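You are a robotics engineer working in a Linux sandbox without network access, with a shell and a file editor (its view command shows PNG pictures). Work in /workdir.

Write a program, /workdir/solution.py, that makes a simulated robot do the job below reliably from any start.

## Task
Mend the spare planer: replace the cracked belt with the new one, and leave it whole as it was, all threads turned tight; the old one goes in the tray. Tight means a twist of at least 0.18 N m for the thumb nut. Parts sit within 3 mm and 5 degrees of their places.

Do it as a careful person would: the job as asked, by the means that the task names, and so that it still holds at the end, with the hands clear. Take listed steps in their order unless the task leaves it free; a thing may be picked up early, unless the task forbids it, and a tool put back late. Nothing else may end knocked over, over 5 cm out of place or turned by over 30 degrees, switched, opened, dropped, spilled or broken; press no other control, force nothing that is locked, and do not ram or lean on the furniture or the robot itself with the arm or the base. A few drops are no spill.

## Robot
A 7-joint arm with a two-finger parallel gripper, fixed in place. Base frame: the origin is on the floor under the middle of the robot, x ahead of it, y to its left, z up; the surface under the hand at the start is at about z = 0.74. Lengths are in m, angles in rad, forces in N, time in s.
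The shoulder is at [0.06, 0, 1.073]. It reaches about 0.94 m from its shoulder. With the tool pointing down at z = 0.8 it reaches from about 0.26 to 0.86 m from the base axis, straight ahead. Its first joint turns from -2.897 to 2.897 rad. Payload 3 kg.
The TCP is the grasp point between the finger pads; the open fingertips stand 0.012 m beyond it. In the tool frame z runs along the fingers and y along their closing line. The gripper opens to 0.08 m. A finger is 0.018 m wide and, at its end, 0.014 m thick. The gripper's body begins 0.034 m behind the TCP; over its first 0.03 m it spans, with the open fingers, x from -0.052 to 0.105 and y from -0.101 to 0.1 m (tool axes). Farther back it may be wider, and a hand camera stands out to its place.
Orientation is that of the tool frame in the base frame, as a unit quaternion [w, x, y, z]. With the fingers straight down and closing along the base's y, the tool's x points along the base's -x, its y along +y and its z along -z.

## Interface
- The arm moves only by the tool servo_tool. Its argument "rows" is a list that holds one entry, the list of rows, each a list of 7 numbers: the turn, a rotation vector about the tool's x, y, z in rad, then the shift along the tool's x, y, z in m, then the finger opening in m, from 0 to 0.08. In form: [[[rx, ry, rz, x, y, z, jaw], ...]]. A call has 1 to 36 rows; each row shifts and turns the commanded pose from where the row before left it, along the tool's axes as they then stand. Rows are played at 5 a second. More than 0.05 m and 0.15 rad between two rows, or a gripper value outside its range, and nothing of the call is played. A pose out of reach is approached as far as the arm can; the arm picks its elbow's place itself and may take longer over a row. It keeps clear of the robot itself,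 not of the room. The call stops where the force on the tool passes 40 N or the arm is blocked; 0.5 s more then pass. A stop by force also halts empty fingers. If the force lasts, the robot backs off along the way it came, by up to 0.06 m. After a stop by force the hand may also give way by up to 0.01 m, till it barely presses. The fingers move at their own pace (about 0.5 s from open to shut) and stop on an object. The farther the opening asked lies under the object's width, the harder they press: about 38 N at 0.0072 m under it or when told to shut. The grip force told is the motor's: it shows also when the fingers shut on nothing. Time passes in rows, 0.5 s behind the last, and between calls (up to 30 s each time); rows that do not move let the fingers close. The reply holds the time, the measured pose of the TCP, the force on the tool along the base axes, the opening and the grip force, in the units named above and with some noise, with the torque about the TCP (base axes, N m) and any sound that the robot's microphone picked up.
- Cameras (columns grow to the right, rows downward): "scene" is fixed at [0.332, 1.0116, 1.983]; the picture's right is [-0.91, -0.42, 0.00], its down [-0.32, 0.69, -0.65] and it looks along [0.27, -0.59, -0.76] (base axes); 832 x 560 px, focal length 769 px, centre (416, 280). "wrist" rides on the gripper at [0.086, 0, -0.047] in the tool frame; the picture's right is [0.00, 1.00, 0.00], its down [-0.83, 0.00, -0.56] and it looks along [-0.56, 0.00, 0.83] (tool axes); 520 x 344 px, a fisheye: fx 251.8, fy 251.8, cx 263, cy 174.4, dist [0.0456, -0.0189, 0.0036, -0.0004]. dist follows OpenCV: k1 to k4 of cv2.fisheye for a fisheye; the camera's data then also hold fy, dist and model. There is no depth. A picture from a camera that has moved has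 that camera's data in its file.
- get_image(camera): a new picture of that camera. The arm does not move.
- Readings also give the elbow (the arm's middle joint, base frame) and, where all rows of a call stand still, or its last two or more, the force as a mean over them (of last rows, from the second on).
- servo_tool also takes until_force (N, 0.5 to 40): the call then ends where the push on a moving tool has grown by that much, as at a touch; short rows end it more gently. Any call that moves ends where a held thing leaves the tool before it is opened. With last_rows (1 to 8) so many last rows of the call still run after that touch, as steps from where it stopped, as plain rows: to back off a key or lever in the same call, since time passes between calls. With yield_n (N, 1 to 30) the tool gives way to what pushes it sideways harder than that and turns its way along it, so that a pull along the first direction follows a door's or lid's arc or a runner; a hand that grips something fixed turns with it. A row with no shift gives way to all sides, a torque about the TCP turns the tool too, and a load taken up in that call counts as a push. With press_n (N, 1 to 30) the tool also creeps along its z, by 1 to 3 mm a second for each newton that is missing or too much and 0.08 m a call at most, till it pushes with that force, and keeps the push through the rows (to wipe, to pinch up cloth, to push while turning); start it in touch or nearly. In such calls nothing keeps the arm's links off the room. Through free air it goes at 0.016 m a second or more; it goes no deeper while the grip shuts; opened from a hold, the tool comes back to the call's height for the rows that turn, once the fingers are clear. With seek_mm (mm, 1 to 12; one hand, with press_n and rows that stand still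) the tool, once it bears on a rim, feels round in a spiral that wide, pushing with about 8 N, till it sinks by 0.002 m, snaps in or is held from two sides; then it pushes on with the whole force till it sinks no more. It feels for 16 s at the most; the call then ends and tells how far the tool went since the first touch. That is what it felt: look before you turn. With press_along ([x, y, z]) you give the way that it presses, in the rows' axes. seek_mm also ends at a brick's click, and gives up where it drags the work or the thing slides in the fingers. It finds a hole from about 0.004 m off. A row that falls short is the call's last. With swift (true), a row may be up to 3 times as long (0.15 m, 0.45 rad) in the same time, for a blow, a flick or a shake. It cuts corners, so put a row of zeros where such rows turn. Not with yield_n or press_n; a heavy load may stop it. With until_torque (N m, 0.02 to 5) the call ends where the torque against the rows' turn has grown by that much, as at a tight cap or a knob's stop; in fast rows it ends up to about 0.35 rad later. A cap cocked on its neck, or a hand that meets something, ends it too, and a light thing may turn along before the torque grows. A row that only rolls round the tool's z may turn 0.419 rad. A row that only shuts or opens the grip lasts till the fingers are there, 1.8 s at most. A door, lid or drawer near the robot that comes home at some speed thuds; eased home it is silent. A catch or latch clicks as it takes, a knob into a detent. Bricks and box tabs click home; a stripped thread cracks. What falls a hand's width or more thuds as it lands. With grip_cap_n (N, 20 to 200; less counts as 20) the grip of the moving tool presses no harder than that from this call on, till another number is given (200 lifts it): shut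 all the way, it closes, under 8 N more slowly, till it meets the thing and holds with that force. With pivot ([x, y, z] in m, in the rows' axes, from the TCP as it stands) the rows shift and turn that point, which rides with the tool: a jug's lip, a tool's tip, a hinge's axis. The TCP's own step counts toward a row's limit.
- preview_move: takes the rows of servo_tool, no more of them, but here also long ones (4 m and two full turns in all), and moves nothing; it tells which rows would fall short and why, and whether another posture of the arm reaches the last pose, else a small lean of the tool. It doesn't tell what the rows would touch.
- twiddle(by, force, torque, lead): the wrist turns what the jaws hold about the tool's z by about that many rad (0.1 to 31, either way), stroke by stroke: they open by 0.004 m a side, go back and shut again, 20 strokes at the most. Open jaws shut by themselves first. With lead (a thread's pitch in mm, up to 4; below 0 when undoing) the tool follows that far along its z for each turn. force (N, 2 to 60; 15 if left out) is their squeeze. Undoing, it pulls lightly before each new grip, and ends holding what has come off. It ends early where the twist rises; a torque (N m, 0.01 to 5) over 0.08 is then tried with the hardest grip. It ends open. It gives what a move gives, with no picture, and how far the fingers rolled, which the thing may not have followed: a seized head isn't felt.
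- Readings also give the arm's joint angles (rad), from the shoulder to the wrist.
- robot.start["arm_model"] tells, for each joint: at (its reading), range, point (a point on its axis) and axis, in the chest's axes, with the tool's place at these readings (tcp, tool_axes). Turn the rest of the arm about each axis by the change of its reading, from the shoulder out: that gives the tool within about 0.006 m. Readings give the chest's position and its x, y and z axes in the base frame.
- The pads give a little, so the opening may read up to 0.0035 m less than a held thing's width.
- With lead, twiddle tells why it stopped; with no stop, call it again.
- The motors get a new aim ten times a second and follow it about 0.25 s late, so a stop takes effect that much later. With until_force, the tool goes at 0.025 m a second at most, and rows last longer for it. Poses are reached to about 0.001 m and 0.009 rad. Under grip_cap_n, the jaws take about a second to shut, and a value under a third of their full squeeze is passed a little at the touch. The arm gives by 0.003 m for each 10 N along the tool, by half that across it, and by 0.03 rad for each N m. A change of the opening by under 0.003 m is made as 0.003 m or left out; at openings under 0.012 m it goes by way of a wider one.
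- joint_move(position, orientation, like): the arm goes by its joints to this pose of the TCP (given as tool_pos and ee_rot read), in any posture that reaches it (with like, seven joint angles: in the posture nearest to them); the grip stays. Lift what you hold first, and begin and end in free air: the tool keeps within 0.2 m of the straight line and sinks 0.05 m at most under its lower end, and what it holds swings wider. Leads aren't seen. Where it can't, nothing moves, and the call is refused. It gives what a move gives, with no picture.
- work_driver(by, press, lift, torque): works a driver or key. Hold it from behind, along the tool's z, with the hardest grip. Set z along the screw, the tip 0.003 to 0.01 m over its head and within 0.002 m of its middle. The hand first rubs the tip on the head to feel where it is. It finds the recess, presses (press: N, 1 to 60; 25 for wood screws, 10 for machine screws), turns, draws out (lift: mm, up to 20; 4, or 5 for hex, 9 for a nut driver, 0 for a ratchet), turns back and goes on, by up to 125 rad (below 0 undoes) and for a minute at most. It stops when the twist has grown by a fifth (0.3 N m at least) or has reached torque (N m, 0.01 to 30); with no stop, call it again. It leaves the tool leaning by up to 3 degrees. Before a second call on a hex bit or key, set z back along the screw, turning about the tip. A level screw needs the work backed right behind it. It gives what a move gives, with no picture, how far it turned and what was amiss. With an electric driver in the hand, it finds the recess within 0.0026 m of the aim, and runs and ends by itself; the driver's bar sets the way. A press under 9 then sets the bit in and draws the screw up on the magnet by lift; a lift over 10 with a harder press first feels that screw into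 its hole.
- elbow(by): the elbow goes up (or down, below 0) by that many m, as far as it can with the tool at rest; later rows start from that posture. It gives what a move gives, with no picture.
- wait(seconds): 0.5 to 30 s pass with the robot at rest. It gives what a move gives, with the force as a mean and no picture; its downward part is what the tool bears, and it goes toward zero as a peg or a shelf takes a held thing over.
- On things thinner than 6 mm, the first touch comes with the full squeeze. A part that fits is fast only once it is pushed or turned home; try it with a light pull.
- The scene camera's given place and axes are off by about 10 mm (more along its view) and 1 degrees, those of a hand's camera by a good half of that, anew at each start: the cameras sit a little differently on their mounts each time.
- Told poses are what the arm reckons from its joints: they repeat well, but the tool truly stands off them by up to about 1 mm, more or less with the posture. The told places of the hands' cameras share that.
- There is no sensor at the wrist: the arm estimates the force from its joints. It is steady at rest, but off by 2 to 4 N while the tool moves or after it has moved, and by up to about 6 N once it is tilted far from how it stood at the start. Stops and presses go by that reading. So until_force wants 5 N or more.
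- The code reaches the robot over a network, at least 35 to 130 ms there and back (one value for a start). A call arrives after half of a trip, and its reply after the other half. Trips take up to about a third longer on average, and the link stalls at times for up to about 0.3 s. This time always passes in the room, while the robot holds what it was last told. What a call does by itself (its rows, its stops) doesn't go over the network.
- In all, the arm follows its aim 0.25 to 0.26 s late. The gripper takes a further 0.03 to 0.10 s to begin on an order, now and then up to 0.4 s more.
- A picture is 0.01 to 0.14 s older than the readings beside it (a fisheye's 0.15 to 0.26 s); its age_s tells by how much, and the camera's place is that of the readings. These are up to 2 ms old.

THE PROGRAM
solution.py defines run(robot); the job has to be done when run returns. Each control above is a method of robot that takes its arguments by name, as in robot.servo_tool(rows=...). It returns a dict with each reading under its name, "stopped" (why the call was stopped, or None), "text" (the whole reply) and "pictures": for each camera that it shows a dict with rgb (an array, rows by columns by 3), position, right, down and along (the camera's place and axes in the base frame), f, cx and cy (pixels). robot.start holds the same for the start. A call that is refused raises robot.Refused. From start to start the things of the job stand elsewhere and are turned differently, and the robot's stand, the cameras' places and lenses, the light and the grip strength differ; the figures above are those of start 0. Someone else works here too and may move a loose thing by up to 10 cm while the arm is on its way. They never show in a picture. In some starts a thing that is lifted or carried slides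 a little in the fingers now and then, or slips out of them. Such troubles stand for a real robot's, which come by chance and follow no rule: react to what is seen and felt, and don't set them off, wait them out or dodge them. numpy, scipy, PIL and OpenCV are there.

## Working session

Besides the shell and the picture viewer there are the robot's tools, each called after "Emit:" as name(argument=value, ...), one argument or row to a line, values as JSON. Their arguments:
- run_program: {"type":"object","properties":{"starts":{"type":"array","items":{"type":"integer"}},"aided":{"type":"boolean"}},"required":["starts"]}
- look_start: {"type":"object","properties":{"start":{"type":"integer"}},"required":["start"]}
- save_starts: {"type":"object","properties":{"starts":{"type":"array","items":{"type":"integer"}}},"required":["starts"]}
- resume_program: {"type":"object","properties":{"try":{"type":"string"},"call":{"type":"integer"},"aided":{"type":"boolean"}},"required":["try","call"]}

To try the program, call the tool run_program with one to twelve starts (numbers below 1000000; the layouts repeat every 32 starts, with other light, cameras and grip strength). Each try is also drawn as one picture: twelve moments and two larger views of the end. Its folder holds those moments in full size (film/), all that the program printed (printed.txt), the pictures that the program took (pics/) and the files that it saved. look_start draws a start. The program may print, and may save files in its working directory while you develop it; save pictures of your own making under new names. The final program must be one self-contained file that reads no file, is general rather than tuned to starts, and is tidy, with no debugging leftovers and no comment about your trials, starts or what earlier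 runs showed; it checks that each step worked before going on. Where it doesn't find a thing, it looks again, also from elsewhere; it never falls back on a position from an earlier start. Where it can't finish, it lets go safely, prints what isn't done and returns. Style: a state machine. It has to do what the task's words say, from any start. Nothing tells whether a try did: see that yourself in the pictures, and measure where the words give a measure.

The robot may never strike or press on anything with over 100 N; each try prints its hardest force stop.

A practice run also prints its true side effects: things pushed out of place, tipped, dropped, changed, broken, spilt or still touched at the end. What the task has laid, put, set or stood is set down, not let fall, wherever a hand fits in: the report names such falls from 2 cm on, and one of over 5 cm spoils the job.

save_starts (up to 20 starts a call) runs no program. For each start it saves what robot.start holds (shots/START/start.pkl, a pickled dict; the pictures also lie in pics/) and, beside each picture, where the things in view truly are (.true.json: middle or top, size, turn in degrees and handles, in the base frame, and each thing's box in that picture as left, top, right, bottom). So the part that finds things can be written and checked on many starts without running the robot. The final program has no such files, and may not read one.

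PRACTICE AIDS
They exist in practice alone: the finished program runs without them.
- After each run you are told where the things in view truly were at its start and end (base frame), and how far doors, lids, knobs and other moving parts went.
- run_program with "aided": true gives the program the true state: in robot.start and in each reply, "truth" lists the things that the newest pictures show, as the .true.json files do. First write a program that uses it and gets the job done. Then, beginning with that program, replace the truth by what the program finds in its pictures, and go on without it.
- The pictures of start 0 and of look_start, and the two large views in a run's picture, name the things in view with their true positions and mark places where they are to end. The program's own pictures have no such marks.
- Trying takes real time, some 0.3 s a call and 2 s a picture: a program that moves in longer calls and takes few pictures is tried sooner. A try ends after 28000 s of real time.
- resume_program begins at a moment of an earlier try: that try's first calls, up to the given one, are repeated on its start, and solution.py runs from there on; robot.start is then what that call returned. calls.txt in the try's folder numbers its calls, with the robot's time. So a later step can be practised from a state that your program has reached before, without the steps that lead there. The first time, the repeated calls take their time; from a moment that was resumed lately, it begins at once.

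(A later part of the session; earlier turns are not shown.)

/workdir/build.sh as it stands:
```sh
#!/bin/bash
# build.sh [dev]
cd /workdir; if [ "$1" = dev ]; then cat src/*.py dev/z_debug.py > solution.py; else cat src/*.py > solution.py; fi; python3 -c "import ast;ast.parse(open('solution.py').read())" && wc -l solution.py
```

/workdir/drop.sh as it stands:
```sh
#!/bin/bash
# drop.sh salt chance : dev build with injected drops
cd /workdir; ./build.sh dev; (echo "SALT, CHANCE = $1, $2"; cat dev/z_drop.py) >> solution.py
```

```bash
cd /workdir && sed -n '195,262p' runs/042_start76/calls.txt | awk '{printf "%s:%s:%s ", $1,$2,substr($4,1,4)} END{print ""}'; ls runs/042_start76/pics | grep png | sort -n | tail -32 | tr '\n' ' '
```

```text
195:452.4:serv 196:453.4:wait 197:453.4:get_ 198:456.8:serv 199:457.9:wait 200:457.9:get_ 201:461.3:serv 202:462.4:wait 203:462.4:get_ 204:463.9:serv 205:464.7:elbo 206:466.2:serv 207:469.5:join 208:472.5:serv 209:473.6:wait 210:473.6:get_ 211:476.4:serv 212:477.4:wait 213:477.5:get_ 214:480.3:serv 215:481.3:wait 216:481.4:get_ 217:485.6:serv 218:486.6:wait 219:486.7:get_ 220:489.5:serv 221:490.5:wait 222:490.6:get_ 223:493.3:serv 224:494.4:wait 225:494.4:get_ 226:497.1:prev 227:499.0:serv 228:500.1:wait 229:500.1:get_ 230:501.5:serv 231:503.5:serv 232:505.2:serv 233:506.0:serv 234:507.7:serv 235:508.7:serv 236:509.9:serv 237:510.9:wait 238:511.0:get_ 239:512.4:serv 240:515.9:serv 241:522.0:serv 242:523.0:serv 243:524.0:wait 244:524.0:get_ 245:525.4:serv 246:527.0:serv 247:533.2:serv 248:534.2:wait 249:534.3:get_ 250:537.9:serv 251:538.9:wait 252:539.0:get_ 253:542.3:serv 254:543.4:wait 255:543.5:get_ 256:543.6:prev 257:547.2:serv 258:548.2:wait 259:548.3:get_ 260:549.7:serv 261:551.6:serv 262:553.6:serv 
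160_wrist.png 164_wrist.png 167_wrist.png 171_wrist.png 181_wrist.png 188_wrist.png 193_wrist.png 196_wrist.png 199_wrist.png 203_wrist.png 213_wrist.png 220_wrist.png 225_wrist.png 228_wrist.png 231_wrist.png 239_wrist.png 242_wrist.png 245_wrist.png 248_wrist.png 251_wrist.png 255_wrist.png 259_wrist.png 268_wrist.png 275_wrist.png 280_wrist.png 283_wrist.png 286_wrist.png 290_wrist.png 300_wrist.png 315_wrist.png 318_wrist.png 321_wrist.png 
```

```bash
cd /workdir && ./drop.sh 5 0.5
```

```text
2104 solution.py
```

Emit:
run_program(
  starts=[18,19,20,22,23,24,25,26,28,9],
  aided=true,
)

```text
start 18: the program ran to its end; ended at 1112 s after 498 calls; force stops 0; side effects: none; picture: runs/045_start18/film.png
truly, at the start (base frame, m): belt middle [0.604, 0.151, 0.746], turned 79.0 degrees; belt cover middle [0.744, 0.03, 0.908], turned -76.0 degrees; thumb nut middle [0.743, 0.033, 0.928], turned -90.0 degrees; service scrap top [0.768, -0.26, 0.744], turned -88.0 degrees; spare planer middle [0.792, 0.015, 0.846], turned -90.0 degrees
truly, at the end (base frame, m): 
injected drop: belt cover
Trouble in "lay the belt cover aside": dropped
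injected drop: cracked belt
Trouble in "lay the cracked belt in the tray": dropped
Trouble in "take off the cracked belt": the cracked belt is not to be seen
The planer has its new belt.

start 19: the program ran to its end; ended at 964 s after 381 calls; force stops 0; side effects: none; picture: runs/045_start19/film.png
truly, at the start (base frame, m): belt middle [0.767, 0.398, 0.746], turned -68.0 degrees; belt cover middle [0.744, 0.13, 0.908], turned -76.0 degrees; thumb nut middle [0.743, 0.133, 0.928], turned -90.0 degrees; service scrap top [0.768, -0.16, 0.744], turned -88.0 degrees; spare planer middle [0.792, 0.115, 0.846], turned -90.0 degrees
truly, at the end (base frame, m): belt cover middle [0.744, 0.131, 0.908], turned -76.0 degrees; thumb nut middle [0.744, 0.134, 0.928], turned -139.0 degrees; cracked belt middle [0.763, -0.183, 0.75], turned -1.0 degrees; service scrap top [0.768, -0.16, 0.744], turned -88.0 degrees; spare planer middle [0.793, 0.117, 0.846], turned -90.0 degrees
injected drop: thumb nut
Trouble in "lay the thumb nut aside": dropped
Trouble in "take off the belt cover": the part has slipped out of the fingers
injected drop: new belt
Trouble in "put the new belt on the pulleys": dropped
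The planer has its new belt.

start 20: the program ran to its end; ended at 904 s after 374 calls; force stops 0; side effects: none; picture: runs/045_start20/film.png
truly, at the start (base frame, m): belt middle [0.776, 0.257, 0.746], turned -26.0 degrees; belt cover middle [0.794, 0.03, 0.908], turned -76.0 degrees; thumb nut middle [0.793, 0.033, 0.928], turned -90.0 degrees; service scrap top [0.818, -0.26, 0.744], turned -88.0 degrees
truly, at the end (base frame, m): belt cover middle [0.793, 0.028, 0.908], turned -76.0 degrees; thumb nut middle [0.792, 0.032, 0.928], turned 104.0 degrees; cracked belt middle [0.81, -0.266, 0.75], turned 34.0 degrees; service scrap top [0.818, -0.26, 0.744], turned -88.0 degrees; spare planer middle [0.841, 0.014, 0.846], turned -90.0 degrees
injected drop: thumb nut
Trouble in "take off the thumb nut": dropped
injected drop: new belt
Trouble in "put the new belt on the pulleys": dropped
injected drop: belt cover
Trouble in "put the belt cover back": dropped
The planer has its new belt.

start 22: the program ran to its end; ended at 1255 s after 602 calls; force stops 0; side effects: none; picture: runs/045_start22/film.png
truly, at the start (base frame, m): belt middle [0.798, 0.32, 0.746], turned 120.0 degrees; belt cover middle [0.794, 0.03, 0.908], turned -76.0 degrees; thumb nut middle [0.793, 0.033, 0.928], turned -90.0 degrees; service scrap top [0.818, -0.26, 0.744], turned -88.0 degrees
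truly, at the end (base frame, m): belt cover middle [0.793, 0.029, 0.908], turned -75.0 degrees; thumb nut middle [0.792, 0.032, 0.928], turned -136.0 degrees; cracked belt middle [0.81, -0.267, 0.75], turned 34.0 degrees; service scrap top [0.818, -0.26, 0.744], turned -88.0 degrees; spare planer middle [0.841, 0.015, 0.846], turned -90.0 degrees
injected drop: belt cover
Trouble in "lay the belt cover aside": dropped
injected drop: new belt
Trouble in "put the new belt on the pulleys": dropped
Trouble in "take the belt cover": there is no way for the hand to get there
Trouble in "take the belt cover": the arm was stopped on its way: it falls short
Trouble in "take the belt cover": there is no way for the hand to get there
Trouble in "take the belt cover": the arm was stopped on its way: it falls short
Trouble in "take the belt cover": there is no way for the hand to get there
Trouble in "take the belt cover": the fingers came down on something at the belt cover
The planer has its new belt.

start 23: the program ran to its end; ended at 1851 s after 1032 calls; force stops 0; side effects: none; picture: runs/045_start23/film.png
truly, at the start (base frame, m): belt middle [0.765, 0.378, 0.746], turned -144.0 degrees; belt cover middle [0.744, -0.02, 0.908], turned -76.0 degrees; thumb nut middle [0.743, -0.017, 0.928], turned -90.0 degrees; service scrap top [0.768, -0.31, 0.744], turned -88.0 degrees
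truly, at the end (base frame, m): belt middle [0.744, -0.021, 0.907], turned -76.0 degrees; belt cover middle [0.219, 0.079, 0.058], turned 112.0 degrees; thumb nut middle [0.553, -0.03, 0.747], turned -128.0 degrees; cracked belt middle [0.772, -0.331, 0.75], turned 1.0 degrees; service scrap top [0.768, -0.31, 0.744], turned -88.0 degrees
injected drop: new belt
Trouble in "put the new belt on the pulleys": dropped
injected drop: belt cover
Trouble in "put the belt cover back": dropped
Trouble in "take the belt cover": the belt cover is not to be seen
Trouble in "take the belt cover": the belt cover is not to be seen
Trouble in "take the belt cover": the belt cover is not to be seen
Trouble in "take the belt cover": the belt cover is not to be seen
Trouble in "take the belt cover": the belt cover is not to be seen
Trouble in "take the belt cover": the belt cover is not to be seen
Trouble in "take the belt cover": the belt cover is not to be seen
Not done: take the belt cover; put the belt cover back; take the thumb nut; put the thumb nut on its stud; turn the thumb nut tight

start 24: the program ran to its end; ended at 846 s after 326 calls; force stops 0; side effects: none; picture: runs/045_start24/film.png
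truly, at the start (base frame, m): belt middle [0.394, 0.661, 0.746], turned 38.0 degrees; belt cover middle [0.576, 0.476, 0.908], turned -31.0 degrees; thumb nut middle [0.573, 0.478, 0.928], turned -45.0 degrees; service scrap top [0.798, 0.288, 0.744], turned -43.0 degrees
truly, at the end (base frame, m): belt cover middle [0.575, 0.476, 0.908], turned -30.0 degrees; thumb nut middle [0.573, 0.477, 0.928], turned -179.0 degrees; cracked belt middle [0.805, 0.27, 0.75], turned 48.0 degrees; service scrap top [0.798, 0.288, 0.744], turned -43.0 degrees; spare planer middle [0.62, 0.5, 0.846], turned -45.0 degrees
injected drop: new belt
Trouble in "put the new belt on the pulleys": dropped
Trouble in "put the new belt on the pulleys": the new belt has moved in the fingers
Trouble in "take the thumb nut": the part has slipped out of the fingers
The planer has its new belt.

start 25: the program ran to its end; ended at 1063 s after 474 calls; force stops 0; side effects: none; picture: runs/045_start25/film.png
truly, at the start (base frame, m): belt middle [0.7, 0.171, 0.746], turned -93.0 degrees; belt cover middle [0.694, -0.07, 0.908], turned -76.0 degrees; thumb nut middle [0.693, -0.067, 0.928], turned -90.0 degrees; service scrap top [0.718, -0.36, 0.744], turned -88.0 degrees
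truly, at the end (base frame, m): belt cover middle [0.694, -0.07, 0.908], turned -75.0 degrees; thumb nut middle [0.693, -0.067, 0.928], turned 107.0 degrees; cracked belt middle [0.71, -0.379, 0.75], turned 3.0 degrees; service scrap top [0.718, -0.36, 0.744], turned -88.0 degrees; spare planer middle [0.742, -0.084, 0.846], turned -90.0 degrees
injected drop: belt cover
Trouble in "put the belt cover back": dropped
injected drop: thumb nut
Trouble in "put the thumb nut on its stud": dropped
Trouble in "take the thumb nut": the arm was stopped on its way: it falls short
Trouble in "take the thumb nut": the arm was stopped on its way: it falls short
Trouble in "take the thumb nut": the arm was stopped on its way: it falls short
Trouble in "take the thumb nut": the hand does not get into free air
The planer has its new belt.

start 26: the program ran to its end; ended at 893 s after 326 calls; force stops 0; side effects: none; picture: runs/045_start26/film.png
truly, at the start (base frame, m): belt middle [0.48, 0.68, 0.746], turned 138.0 degrees; belt cover middle [0.576, 0.476, 0.908], turned -31.0 degrees; thumb nut middle [0.573, 0.478, 0.928], turned -45.0 degrees; service scrap top [0.798, 0.288, 0.744], turned -43.0 degrees; spare planer middle [0.62, 0.5, 0.846], turned -45.0 degrees
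truly, at the end (base frame, m): belt cover middle [0.576, 0.476, 0.908], turned -31.0 degrees; thumb nut middle [0.573, 0.478, 0.928], turned -177.0 degrees; cracked belt middle [0.784, 0.289, 0.75], turned 48.0 degrees; service scrap top [0.798, 0.288, 0.744], turned -43.0 degrees; spare planer middle [0.62, 0.501, 0.846], turned -45.0 degrees
injected drop: thumb nut
Trouble in "lay the thumb nut aside": dropped
injected drop: cracked belt
Trouble in "lay the cracked belt in the tray": dropped
The planer has its new belt.

start 28: the program ran to its end; ended at 1021 s after 431 calls; force stops 0; side effects: none; picture: runs/045_start28/film.png
truly, at the start (base frame, m): belt middle [0.782, 0.079, 0.746], turned -148.0 degrees; belt cover middle [0.794, -0.12, 0.908], turned -76.0 degrees; thumb nut middle [0.793, -0.117, 0.928], turned -90.0 degrees; service scrap top [0.818, -0.41, 0.744], turned -88.0 degrees
truly, at the end (base frame, m): belt cover middle [0.794, -0.121, 0.908], turned -75.0 degrees; thumb nut middle [0.793, -0.118, 0.928], turned 123.0 degrees; cracked belt middle [0.802, -0.42, 0.75], turned 32.0 degrees; service scrap top [0.818, -0.409, 0.744], turned -88.0 degrees; spare planer middle [0.842, -0.135, 0.846], turned -90.0 degrees
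injected drop: belt cover
Trouble in "lay the belt cover aside": dropped
Trouble in "put the new belt on the pulleys": the part has slipped out of the fingers
Trouble in "put the new belt on the pulleys": the new belt has moved in the fingers
The planer has its new belt.

start 9: the program ran to its end; ended at 689 s after 234 calls; force stops 0; side effects: none; picture: runs/045_start9/film.png
truly, at the start (base frame, m): belt middle [0.728, -0.329, 0.746], turned 66.0 degrees; belt cover middle [0.547, -0.575, 0.908], turned -121.0 degrees; thumb nut middle [0.549, -0.573, 0.928], turned -135.0 degrees; service scrap top [0.36, -0.797, 0.744], turned -133.0 degrees
truly, at the end (base frame, m): belt cover middle [0.547, -0.576, 0.908], turned -120.0 degrees; thumb nut middle [0.549, -0.573, 0.928], turned 76.0 degrees; cracked belt middle [0.349, -0.787, 0.75], turned 0.0 degrees; service scrap top [0.36, -0.797, 0.744], turned -133.0 degrees; spare planer middle [0.571, -0.62, 0.846], turned -135.0 degrees
The planer has its new belt.
```

```bash
cd /workdir; ./build.sh; echo "#### 25"; awk '/DROP thumb nut/{f=1} f' runs/045_start25/log.txt | grep -vE " pic |wait " | grep -E "^(=|>|!)|until_force|joint|elbow|short|reach" | sed -E "s/F=\[[^]]*\] //; s/'position.*'like'/like/" | cut -c1-200 | head -60
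```

```text
2021 solution.py
#### 25
! DROP thumb nut at [-68.  -3. 201.]
! put_on: dropped
=== take_nut (call 272, cpu 24)
> search_round ('thumb nut', 290, array([-55.,  -3.]), '[615.1 -111.9 755.9 yaw -40.5 tilt 176.7]', 0.81)
> locate ('thumb nut', '[615.2 -112.4 755.0 yaw 8.2 tilt 180.0]', False, 'TRUTH off [-1  0  1] tilt 180 in cradle [-76 -44   7]')
! choose: there is no way for the hand to get there
> choose ('[610.5 -113.3 767.4 yaw 0.0 lean [ -0. -32.]]', 0.418, 2.1170107212763707)
  #292 servo 15 {'until_force': 20} t=615.2 p=[0.6114, -0.1132, 0.8278] w=0.0 q3=0.15 q7=-2.25
> review ('thumb nut', '[615.5 -112.1 755.0 yaw 8.3 tilt 180.0]', 0.79, 'TRUTH off [0 0 1] tilt 180 in cradle [-76 -44   7]')
  #295 servo 4 {'until_force': 20} t=618.3 p=[0.6109, -0.1131, 0.795] w=0.0 q3=0.01 q7=-2.35
  #296 servo 7 {'until_force': 8} t=620.7 p=[0.6111, -0.1131, 0.7699] w=0.0 q3=-0.05 q7=-2.44 stopped in row 7: the force on the tool changed by as much as was asked; the commanded pose now lies on th
  #297 servo 13 {'until_force': 14} t=626.7 p=[0.4834, -0.1132, 0.7705] w=0.0 q3=-0.24 q7=-2.70
  #298 servo 1 {'until_force': 20} t=627.5 p=[0.4887, -0.113, 0.7746] w=0.0 q3=-0.23 q7=-2.68
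  #299 servo 6 {'until_force': 20} t=630.5 p=[0.4889, -0.1132, 0.8345] w=0.0 q3=-0.18 q7=-2.53
  #300 servo 11 {'until_force': 20} t=635.8 p=[0.469, -0.1471, 0.9397] w=0.0 q3=-0.18 q7=-1.37
> search_round ('thumb nut', 317, array([-204.,  -44.]), '[615.2 -112.1 755.4 yaw -32.4 tilt 179.1]', 0.95)
> locate ('thumb nut', '[615.3 -112.3 755.0 yaw 18.4 tilt 180.0]', False, 'TRUTH off [-1  0  1] tilt 180 in cradle [-76 -44   7]')
> choose ('[611.4 -111.5 756.1 yaw 168.4 lean [ -9.9 -48. ]]', 0.428, 24.02540585470682)
  #319 servo 22 {'until_force': 20} t=673.2 p=[0.6118, -0.1107, 0.8162] w=0.0449 q3=1.07 q7=-1.28
> review ('thumb nut', '[615.1 -112.1 755.0 yaw 18.3 tilt 180.0]', 0.9, 'TRUTH off [-1  0  1] tilt 180 in cradle [-76 -44   7]')
  #322 servo 4 {'until_force': 20} t=676.5 p=[0.6115, -0.1116, 0.7836] w=0.0449 q3=1.01 q7=-1.25
  #323 servo 7 {'until_force': 8} t=678.5 p=[0.6113, -0.1106, 0.7564] w=0.0449 q3=0.97 q7=-1.24
  #326 servo 6 {'until_force': 20} t=682.7 p=[0.611, -0.1115, 0.7759] w=0.0246 q3=1.00 q7=-1.26
  #327 servo 2 {'until_force': 20} t=683.9 p=[0.6109, -0.1115, 0.7909] w=0.0246 q3=1.03 q7=-1.26
> choose ('[521.8 -86.9 759.0 yaw 60.3 lean [ 27.8 -15.8]]', 0.384, '')
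  #329 elbow  {'by': 0.3} t=686.4 p=[0.6108, -0.1114, 0.7913] w=0.0246 q3=0.77 q7=-0.77 out of reach, approached as far as the arm can: row 1
  #330 servo 23 {'until_force': 20} t=700.6 p=[0.522, -0.0873, 0.799] w=0.0246 q3=0.38 q7=1.01
> inspect ('thumb nut', 'tool on part', '[-3.5 -2.0 -1.1 yaw 30.0 lean [  65.5 -113.4]]', 'part', '[522.2 -86.9 794.5 yaw -44.5 tilt 98.7]', 0.24)
> choose ('[521.8 -86.9 759.0 yaw 60.3 lean [ 27.8 -15.8]]', 0.384, '')
  #334 servo 1 {'until_force': 20} t=703.4 p=[0.522, -0.0873, 0.7986] w=0.0246 q3=0.38 q7=1.01
  #335 servo 2 {'until_force': 20} t=704.8 p=[0.522, -0.0866, 0.7794] w=0.0246 q3=0.36 q7=0.99
  #336 servo 6 {'until_force': 6} t=706.9 p=[0.522, -0.087, 0.76] w=0.0246 q3=0.36 q7=0.96 stopped in row 6: the force on the tool changed by as much as was asked; the commanded pose now lies on the r
  #338 servo 5 {'until_force': 20} t=709.5 p=[0.5166, -0.0957, 0.7769] w=0.0446 q3=0.35 q7=0.96
  #339 servo 4 {'until_force': 20} t=711.8 p=[0.5058, -0.1139, 0.8104] w=0.0446 q3=0.58 q7=1.24
  #340 servo 8 {'until_force': 20} t=712.8 p=[0.5052, -0.113, 0.8195] w=0.0446 q3=0.59 q7=1.24 out of reach, approached as far as the arm can: row 1 (row 1: joint 5, 6 at its end (1 is at the shoulder
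! search_round: the arm was stopped on its way: it falls short
! locate: the arm was stopped on its way: it falls short
  #341 servo 5 {'until_force': 20} t=714.2 p=[0.504, -0.1119, 0.8336] w=0.0446 q3=0.61 q7=1.23 out of reach, approached as far as the arm can: row 3 (row 3: joint 5, 6 at its end (1 is at the shoulder
  #342 elbow  {'by': 0.3} t=715.1 p=[0.5039, -0.1118, 0.8335] w=0.0446 q3=0.61 q7=1.23 out of reach, approached as far as the arm can: row 1
  #343 servo 15 {'until_force': 20} t=716.1 p=[0.5038, -0.1104, 0.8428] w=0.0446 q3=0.65 q7=1.26 out of reach, approached as far as the arm can: row 1 (row 1: joint 5, 6 at its end (1 is at the should
  #344 servo 5 {'until_force': 20} t=717.2 p=[0.5034, -0.1093, 0.851] w=0.0446 q3=0.65 q7=1.26 out of reach, approached as far as the arm can: row 2 (row 2: joint 5, 6 at its end (1 is at the shoulder
  #345 elbow  {'by': 0.3} t=718.1 p=[0.5033, -0.1093, 0.8509] w=0.0446 q3=0.65 q7=1.26 out of reach, approached as far as the arm can: row 1
  #346 servo 14 {'until_force': 20} t=719.1 p=[0.5025, -0.1089, 0.8591] w=0.0446 q3=0.66 q7=1.26 out of reach, approached as far as the arm can: row 1 (row 1: joint 5, 6 at its end (1 is at the should
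  #347 servo 5 {'until_force': 20} t=720.2 p=[0.5012, -0.1079, 0.8665] w=0.0446 q3=0.70 q7=1.30 out of reach, approached as far as the arm can: row 2 (row 2: joint 5, 6 at its end (1 is at the shoulde
  #348 elbow  {'by': 0.3} t=721.1 p=[0.5013, -0.1079, 0.8664] w=0.0446 q3=0.70 q7=1.30 out of reach, approached as far as the arm can: row 1
  #349 servo 13 {'until_force': 20} t=722.0 p=[0.5014, -0.1061, 0.875] w=0.0446 q3=0.71 q7=1.29 out of reach, approached as far as the arm can: row 1 (row 1: joint 5, 6 at its end (1 is at the shoulde
  #350 servo 12 {'until_force': 20} t=722.9 p=[0.5001, -0.1055, 0.8837] w=0.0446 q3=0.73 q7=1.28 out of reach, approached as far as the arm can: row 1 (row 1: joint 5, 6 at its end (1 is at the should
=== take_nut (call 350, cpu 40)
  #351 servo 6 {'until_force': 20} t=724.2 p=[0.4996, -0.1044, 0.8932] w=0.0446 q3=0.79 q7=1.33 out of reach, approached as far as the arm can: row 2 (row 2: joint 5, 6 at its end (1 is at the shoulde
! search_round: the arm was stopped on its way: it falls short
! locate: the arm was stopped on its way: it falls short
  #352 servo 5 {'until_force': 20} t=725.3 p=[0.4994, -0.1031, 0.9003] w=0.0446 q3=0.80 q7=1.32 out of reach, approached as far as the arm can: row 2 (row 2: joint 5, 6 at its end (1 is at the shoulde
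  #353 elbow  {'by': 0.3} t=726.2 p=[0.4994, -0.1032, 0.9003] w=0.0446 q3=0.80 q7=1.32 out of reach, approached as far as the arm can: row 1
  #354 servo 11 {'until_force': 20} t=727.2 p=[0.4986, -0.1015, 0.9086] w=0.0446 q3=0.82 q7=1.32 out of reach, approached as far as the arm can: row 1 (row 1: joint 5, 6 at its end (1 is at the should
  #355 servo 5 {'until_force': 20} t=728.3 p=[0.4983, -0.1006, 0.9156] w=0.0446 q3=0.89 q7=1.37 out of reach, approached as far as the arm can: row 2 (row 2: joint 5, 6 at its end (1 is at the shoulde
  #356 elbow  {'by': 0.3} t=729.2 p=[0.4982, -0.1007, 0.9155] w=0.0446 q3=0.89 q7=1.37 out of reach, approached as far as the arm can: row 1
  #357 servo 11 {'until_force': 20} t=730.1 p=[0.4981, -0.0995, 0.9235] w=0.0446 q3=0.90 q7=1.36 out of reach, approached as far as the arm can: row 1 (row 1: joint 5, 6 at its end (1 is at the should
  #358 servo 5 {'until_force': 20} t=731.2 p=[0.4968, -0.0983, 0.9306] w=0.0446 q3=0.92 q7=1.36 out of reach, approached as far as the arm can: row 2 (row 2: joint 5, 6 at its end (1 is at the shoulde
  #359 elbow  {'by': 0.3} t=732.1 p=[0.4969, -0.0983, 0.9306] w=0.0446 q3=0.92 q7=1.36 out of reach, approached as far as the arm can: row 1
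  #360 servo 10 {'until_force': 20} t=733.0 p=[0.4967, -0.097, 0.9383] w=0.0446 q3=0.99 q7=1.42 out of reach, approached as far as the arm can: row 1 (row 1: joint 5, 6 at its end (1 is at the shoulde
```

```bash
cd /workdir && echo "#### 22"; awk '/=== take_cover/{f=1} /=== fit_cover/{f=0} f' runs/045_start22/log.txt | grep -vE " pic |wait " | grep -E "^(=|> (choose|locate)|!)|until_force|short" | sed -E "s/F=\[[^]]*\] //; s/'position.*'like'/like/" | cut -c1-170 | head -70; grep -E "DROP" runs/045_start2[23]/log.txt; tail -4 runs/045_start18/log.txt | cut -c1-220
```

```text
#### 22
=== take_cover (call 280, cpu 37)
> choose ('[411.5 115.7 761.7 yaw 180.0 lean [  0. -49.]]', 0.264, 23.725405854706818)
  #282 servo 22 {'until_force': 20} t=647.3 p=[0.4111, 0.1156, 0.8229] w=0.0684 q3=0.87 q7=-0.24
  #285 servo 4 {'until_force': 20} t=650.5 p=[0.4117, 0.1158, 0.7895] w=0.0684 q3=0.82 q7=-0.33
  #286 servo 7 {'until_force': 8} t=652.5 p=[0.4114, 0.1158, 0.7618] w=0.0684 q3=0.74 q7=-0.36
  #289 servo 6 {'until_force': 20} t=656.5 p=[0.4117, 0.1153, 0.7822] w=0.0522 q3=0.79 q7=-0.34
  #290 servo 2 {'until_force': 20} t=657.7 p=[0.4109, 0.1158, 0.7969] w=0.0522 q3=0.83 q7=-0.31
  #291 preview would fall short: row 1, 2, 3, 4 (row 1: joint 5 at its end (1 is at the shoulder); short by 0.008 m and 0.07 rad; another posture of the arm reaches the l
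  #292 preview would fall short: row 1, 2, 3, 4 (row 1: joint 5 at its end (1 is at the shoulder); short by 0.007 m and 0.07 rad; another posture of the arm reaches the l
  #293 preview would fall short: row 1, 2, 3, 4 (row 1: joint 5 at its end (1 is at the shoulder); short by 0.021 m and 0.209 rad; another posture of the arm reaches the 
  #294 preview would fall short: row 2, 3, 4 (row 2: joint 5 at its end (1 is at the shoulder); short by 0.06 m and 0.733 rad; no clear posture reaches the last pose from
  #295 preview would fall short: row 1, 2, 3, 4 (row 1: joint 5 at its end (1 is at the shoulder); short by 0.02 m and 0.209 rad; another posture of the arm reaches the l
  #296 preview would fall short: row 2, 3, 4 (row 2: joint 5 at its end (1 is at the shoulder); short by 0.056 m and 0.733 rad; no clear posture reaches the last pose fro
  #297 preview would fall short: row 5 (row 5: joint 5, 7 at its end (1 is at the shoulder); short by 0.017 m and 0.209 rad; another posture of the arm reaches the last p
  #298 preview would fall short: row 1, 2, 3, 4 (row 1: joint 5 at its end (1 is at the shoulder); short by 0.033 m and 0.279 rad; another posture of the arm reaches the 
  #299 preview would fall short: row 1, 2, 3, 4 (row 1: joint 5 at its end (1 is at the shoulder); short by 0.03 m and 0.279 rad; another posture of the arm reaches the l
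  #300 preview would fall short: row 5 (row 5: joint 5, 7 at its end (1 is at the shoulder); short by 0.02 m and 0.262 rad; another posture of the arm reaches the last po
  #301 preview would fall short: row 5 (row 5: joint 5, 7 at its end (1 is at the shoulder); short by 0.029 m and 0.332 rad; another posture of the arm reaches the last p
  #302 preview would fall short: row 5 (row 5: joint 5, 7 at its end (1 is at the shoulder); short by 0.033 m and 0.401 rad; another posture of the arm reaches the last p
  #303 preview would fall short: row 1, 2, 3, 4 (row 1: joint 5 at its end (1 is at the shoulder); short by 0.04 m and 0.332 rad; another posture of the arm reaches the l
  #304 preview would fall short: row 5 (row 5: joint 5, 7 at its end (1 is at the shoulder); short by 0.048 m and 0.489 rad; another posture of the arm reaches the last p
  #305 preview would fall short: row 5 (row 5: joint 5, 7 at its end (1 is at the shoulder); short by 0.053 m and 0.559 rad; another posture of the arm reaches the last p
! choose: there is no way for the hand to get there
  #306 servo 5 {'until_force': 20} t=661.9 p=[0.4113, 0.1159, 0.8368] w=0.0522 q3=0.90 q7=-0.21
  #307 preview would fall short: row 2, 3, 4 (row 2: joint 5 at its end (1 is at the shoulder); short by 0.067 m and 0.75 rad; another posture of the arm reaches the last
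  #308 preview would fall short: row 2, 3, 4 (row 2: joint 5 at its end (1 is at the shoulder); short by 0.065 m and 0.768 rad; another posture of the arm reaches the las
  #309 preview would fall short: row 1, 2, 3, 4 (row 1: joint 5 at its end (1 is at the shoulder); short by 0.005 m and 0.052 rad; another posture of the arm reaches the 
  #310 preview would fall short: row 2, 3, 4 (row 2: joint 5 at its end (1 is at the shoulder); short by 0.052 m and 0.646 rad; no clear posture reaches the last pose fro
  #311 preview would fall short: row 1, 2, 3, 4 (row 1: joint 5 at its end (1 is at the shoulder); short by 0.006 m and 0.052 rad; another posture of the arm reaches the 
  #312 preview would fall short: row 2, 3, 4 (row 2: joint 5 at its end (1 is at the shoulder); short by 0.048 m and 0.646 rad; no clear posture reaches the last pose fro
  #313 preview would fall short: row 5 (row 5: joint 5, 7 at its end (1 is at the shoulder); short by 0.016 m and 0.209 rad; another posture of the arm reaches the last p
  #314 preview would fall short: row 1, 2, 3, 4 (row 1: joint 5 at its end (1 is at the shoulder); short by 0.015 m and 0.14 rad; another posture of the arm reaches the l
  #315 preview would fall short: row 1, 2, 3, 4 (row 1: joint 5 at its end (1 is at the shoulder); short by 0.014 m and 0.122 rad; another posture of the arm reaches the 
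  #316 preview would fall short: row 5 (row 5: joint 5, 7 at its end (1 is at the shoulder); short by 0.019 m and 0.262 rad; another posture of the arm reaches the last p
  #317 preview would fall short: row 5 (row 5: joint 5, 7 at its end (1 is at the shoulder); short by 0.025 m and 0.279 rad; another posture of the arm reaches the last p
  #318 preview would fall short: row 5 (row 5: joint 5, 7 at its end (1 is at the shoulder); short by 0.03 m and 0.349 rad; another posture of the arm reaches the last po
  #319 preview would fall short: row 1, 2, 3, 4 (row 1: joint 5 at its end (1 is at the shoulder); short by 0.025 m and 0.227 rad; another posture of the arm reaches the 
  #320 preview would fall short: row 5 (row 5: joint 5, 7 at its end (1 is at the shoulder); short by 0.047 m and 0.489 rad; another posture of the arm reaches the last p
  #321 preview would fall short: row 5 (row 5: joint 5, 7 at its end (1 is at the shoulder); short by 0.052 m and 0.559 rad; another posture of the arm reaches the last p
! choose: there is no way for the hand to get there
  #322 servo 5 {'until_force': 20} t=665.9 p=[0.4111, 0.1155, 0.8766] w=0.0522 q3=0.94 q7=-0.07
  #324 servo 13 {'until_force': 20} t=677.2 p=[0.4115, 0.1161, 1.1202] w=0.0522 q3=0.53 q7=-0.09
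  #326 servo 1 {'until_force': 20} t=679.0 p=[0.4115, 0.1162, 1.1201] w=0.0522 q3=0.53 q7=-0.09
  #327 servo 36 {'until_force': 6} t=686.9 p=[0.52, 0.1161, 1.0251] w=0.0522 q3=0.77 q7=-0.44
  #329 servo 5 {'until_force': 20} t=689.5 p=[0.5047, 0.1159, 1.0381] w=0.0681 q3=0.71 q7=-0.42
  #330 servo 4 {'until_force': 20} t=691.8 p=[0.4748, 0.1158, 1.0648] w=0.0681 q3=0.64 q7=-0.40
  #331 servo 2 {'until_force': 20} t=693.6 p=[0.4747, 0.1158, 1.096] w=0.0681 q3=0.66 q7=-0.39
=== take_cover (call 331, cpu 38)
  #332 servo 17 {'until_force': 20} t=697.4 p=[0.5105, 0.0974, 1.0337] w=0.0681 q3=1.43 q7=0.70 out of reach, approached as far as the arm can: row 8 (row 8: joint 5, 6 a
! search_round: the arm was stopped on its way: it falls short
! locate: the arm was stopped on its way: it falls short
  #333 servo 5 {'until_force': 20} t=698.5 p=[0.5104, 0.0974, 1.039] w=0.0681 q3=1.37 q7=0.70 out of reach, approached as far as the arm can: row 2 (row 2: joint 5, 6 at 
  #335 servo 5 {'until_force': 20} t=700.3 p=[0.5096, 0.0965, 1.0451] w=0.0681 q3=1.31 q7=0.69 out of reach, approached as far as the arm can: row 1 (row 1: joint 5, 6 at
=== take_cover (call 336, cpu 38)
> locate ('belt cover', '[560.5 116.4 765.0 yaw -0.4 tilt 180.0]', False, 'TRUTH off [-1  0  1] tilt 180 in cradle [-234   84   12]')
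> choose ('[520.5 116.7 761.7 yaw 179.6 lean [ -0.3 -49. ]]', 0.348, 23.725405854706818)
  #356 servo 36 {'until_force': 20} t=742.3 p=[0.5209, 0.1166, 0.8219] w=0.0681 q3=0.46 q7=-0.36
  #357 servo 1 {'until_force': 20} t=743.1 p=[0.5209, 0.1167, 0.8217] w=0.0681 q3=0.46 q7=-0.35
  #360 servo 4 {'until_force': 20} t=746.2 p=[0.5202, 0.1163, 0.7896] w=0.0681 q3=0.44 q7=-0.34
  #361 servo 7 {'until_force': 8} t=748.2 p=[0.5207, 0.1159, 0.7614] w=0.0681 q3=0.42 q7=-0.34
  #364 servo 6 {'until_force': 20} t=753.0 p=[0.5196, 0.1165, 0.7811] w=0.0522 q3=0.43 q7=-0.34
  #365 servo 2 {'until_force': 20} t=754.2 p=[0.5199, 0.1168, 0.7959] w=0.0522 q3=0.44 q7=-0.34
  #366 preview would fall short: row 2, 3, 4 (row 2: joint 5 at its end (1 is at the shoulder); short by 0.056 m and 0.768 rad; another posture of the arm reaches the las
  #367 preview would fall short: row 2, 3, 4 (row 2: joint 5 at its end (1 is at the shoulder); short by 0.055 m and 0.785 rad; another posture of the arm reaches the las
  #368 preview would fall short: row 1, 2, 3, 4 (row 1: joint 5 at its end (1 is at the shoulder); short by 0.005 m and 0.052 rad; another posture of the arm reaches the 
  #369 preview would fall short: row 2, 3, 4 (row 2: joint 5 at its end (1 is at the shoulder); short by 0.04 m and 0.646 rad; no clear posture reaches the last pose from
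  #370 preview would fall short: row 1, 2, 3, 4 (row 1: joint 5 at its end (1 is at the shoulder); short by 0.007 m and 0.087 rad; another posture of the arm reaches the 
  #371 preview would fall short: row 2, 3, 4 (row 2: joint 5 at its end (1 is at the shoulder); short by 0.04 m and 0.663 rad; no clear posture reaches the last pose from
  #372 preview would fall short: row 5 (row 5: joint 5, 7 at its end (1 is at the shoulder); short by 0.012 m and 0.192 rad; another posture of the arm reaches the last p
  #373 preview would fall short: row 1, 2, 3, 4 (row 1: joint 5 at its end (1 is at the shoulder); short by 0.013 m and 0.14 rad; another posture of the arm reaches the l
runs/045_start22/log.txt:! DROP belt cover at [-51. -40. 213.]
runs/045_start22/log.txt:! DROP new belt at [-130.   68.  126.]
runs/045_start23/log.txt:! DROP new belt at [-153.  170.  122.]
runs/045_start23/log.txt:! DROP belt cover at [-65. -52. 213.]
  #497 pic [('belt', [0.743, 0.031, 0.907], -75.0, 0), ('belt cover', [0.743, 0.031, 0.908], -75.0, 0), ('thumb nut', [0.742, 0.034, 0.928], 121.0, 0)]
> review_drive ('[741.5 34.0 896.0 yaw 104.3 tilt 0.0]', 0.89)
> is_seated ('thumb nut', True, '[741.7 34.1 920.9 yaw 104.1 tilt 0.0]', '[741.5 34.0 921.0 yaw 104.3 tilt 0.0]')
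  #498 servo 6  t=1111.8 p=[0.737, 0.053, 1.0962] F=[-0.4, 1.4, -2.8] w=0.0446 q3=0.33 q7=-1.66
```

View /workdir/runs/045_start18/film.png

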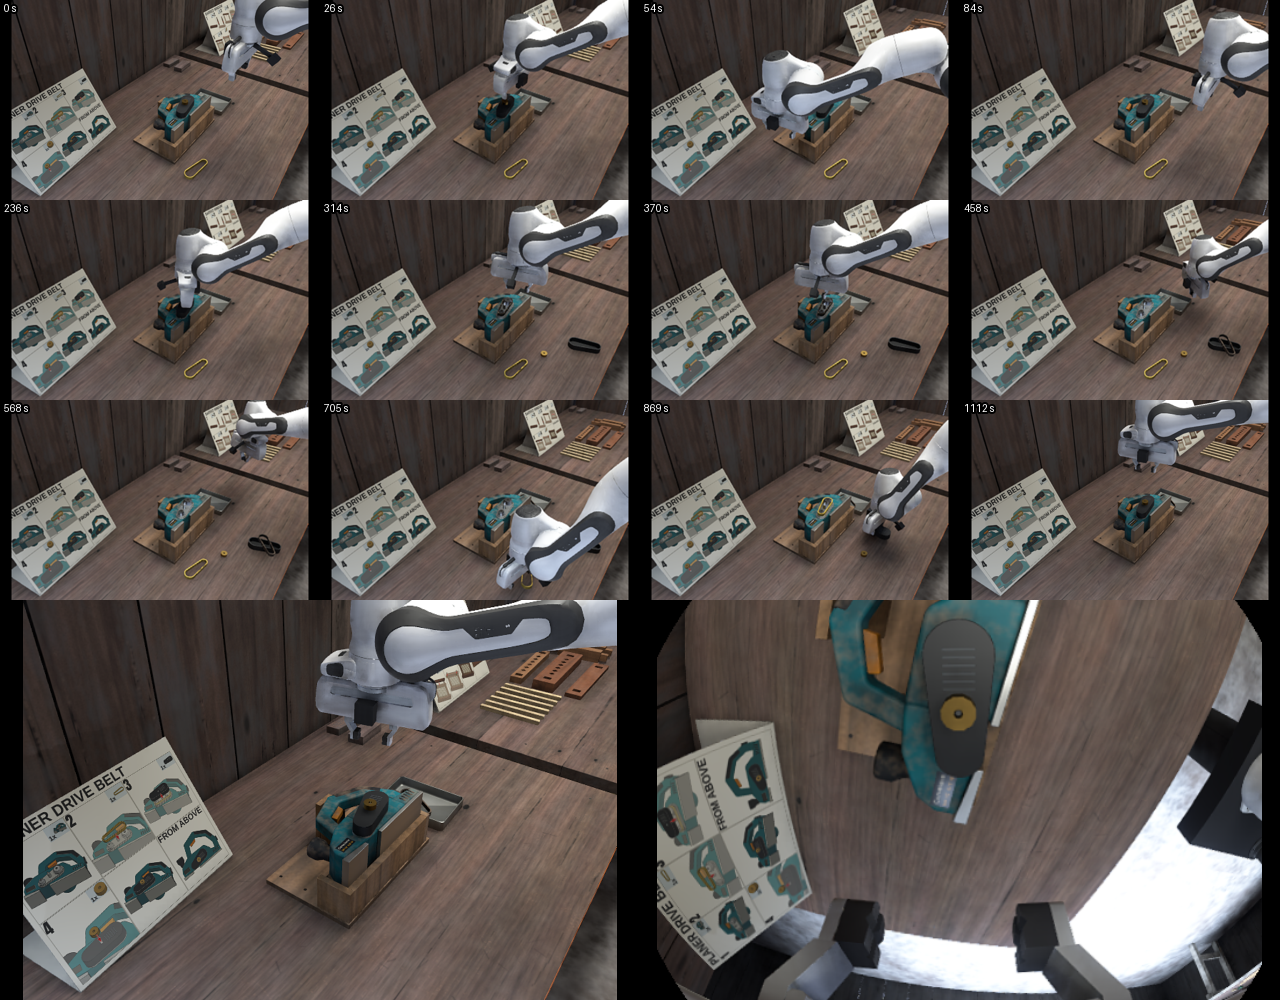

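```bash
cd /workdir && ls && wc -l src/*.py solution.py && cat build.sh
```

```text
build.sh
dev
drop.sh
lg.sh
mm.py
mont.py
pics
rs.sh
runs
shots
solution.py
src
start0
sv.py
tab.py
v
   159 src/a_head.py
   366 src/b_vision.py
   212 src/c_find.py
   286 src/d_arm.py
   272 src/e_parts.py
   726 src/f_job.py
  2021 solution.py
  4042 total
#!/bin/bash
# build.sh [dev]
cd /workdir; if [ "$1" = dev ]; then cat src/*.py dev/z_debug.py > solution.py; else cat src/*.py > solution.py; fi; python3 -c "import ast;ast.parse(open('solution.py').read())" && wc -l solution.py
```

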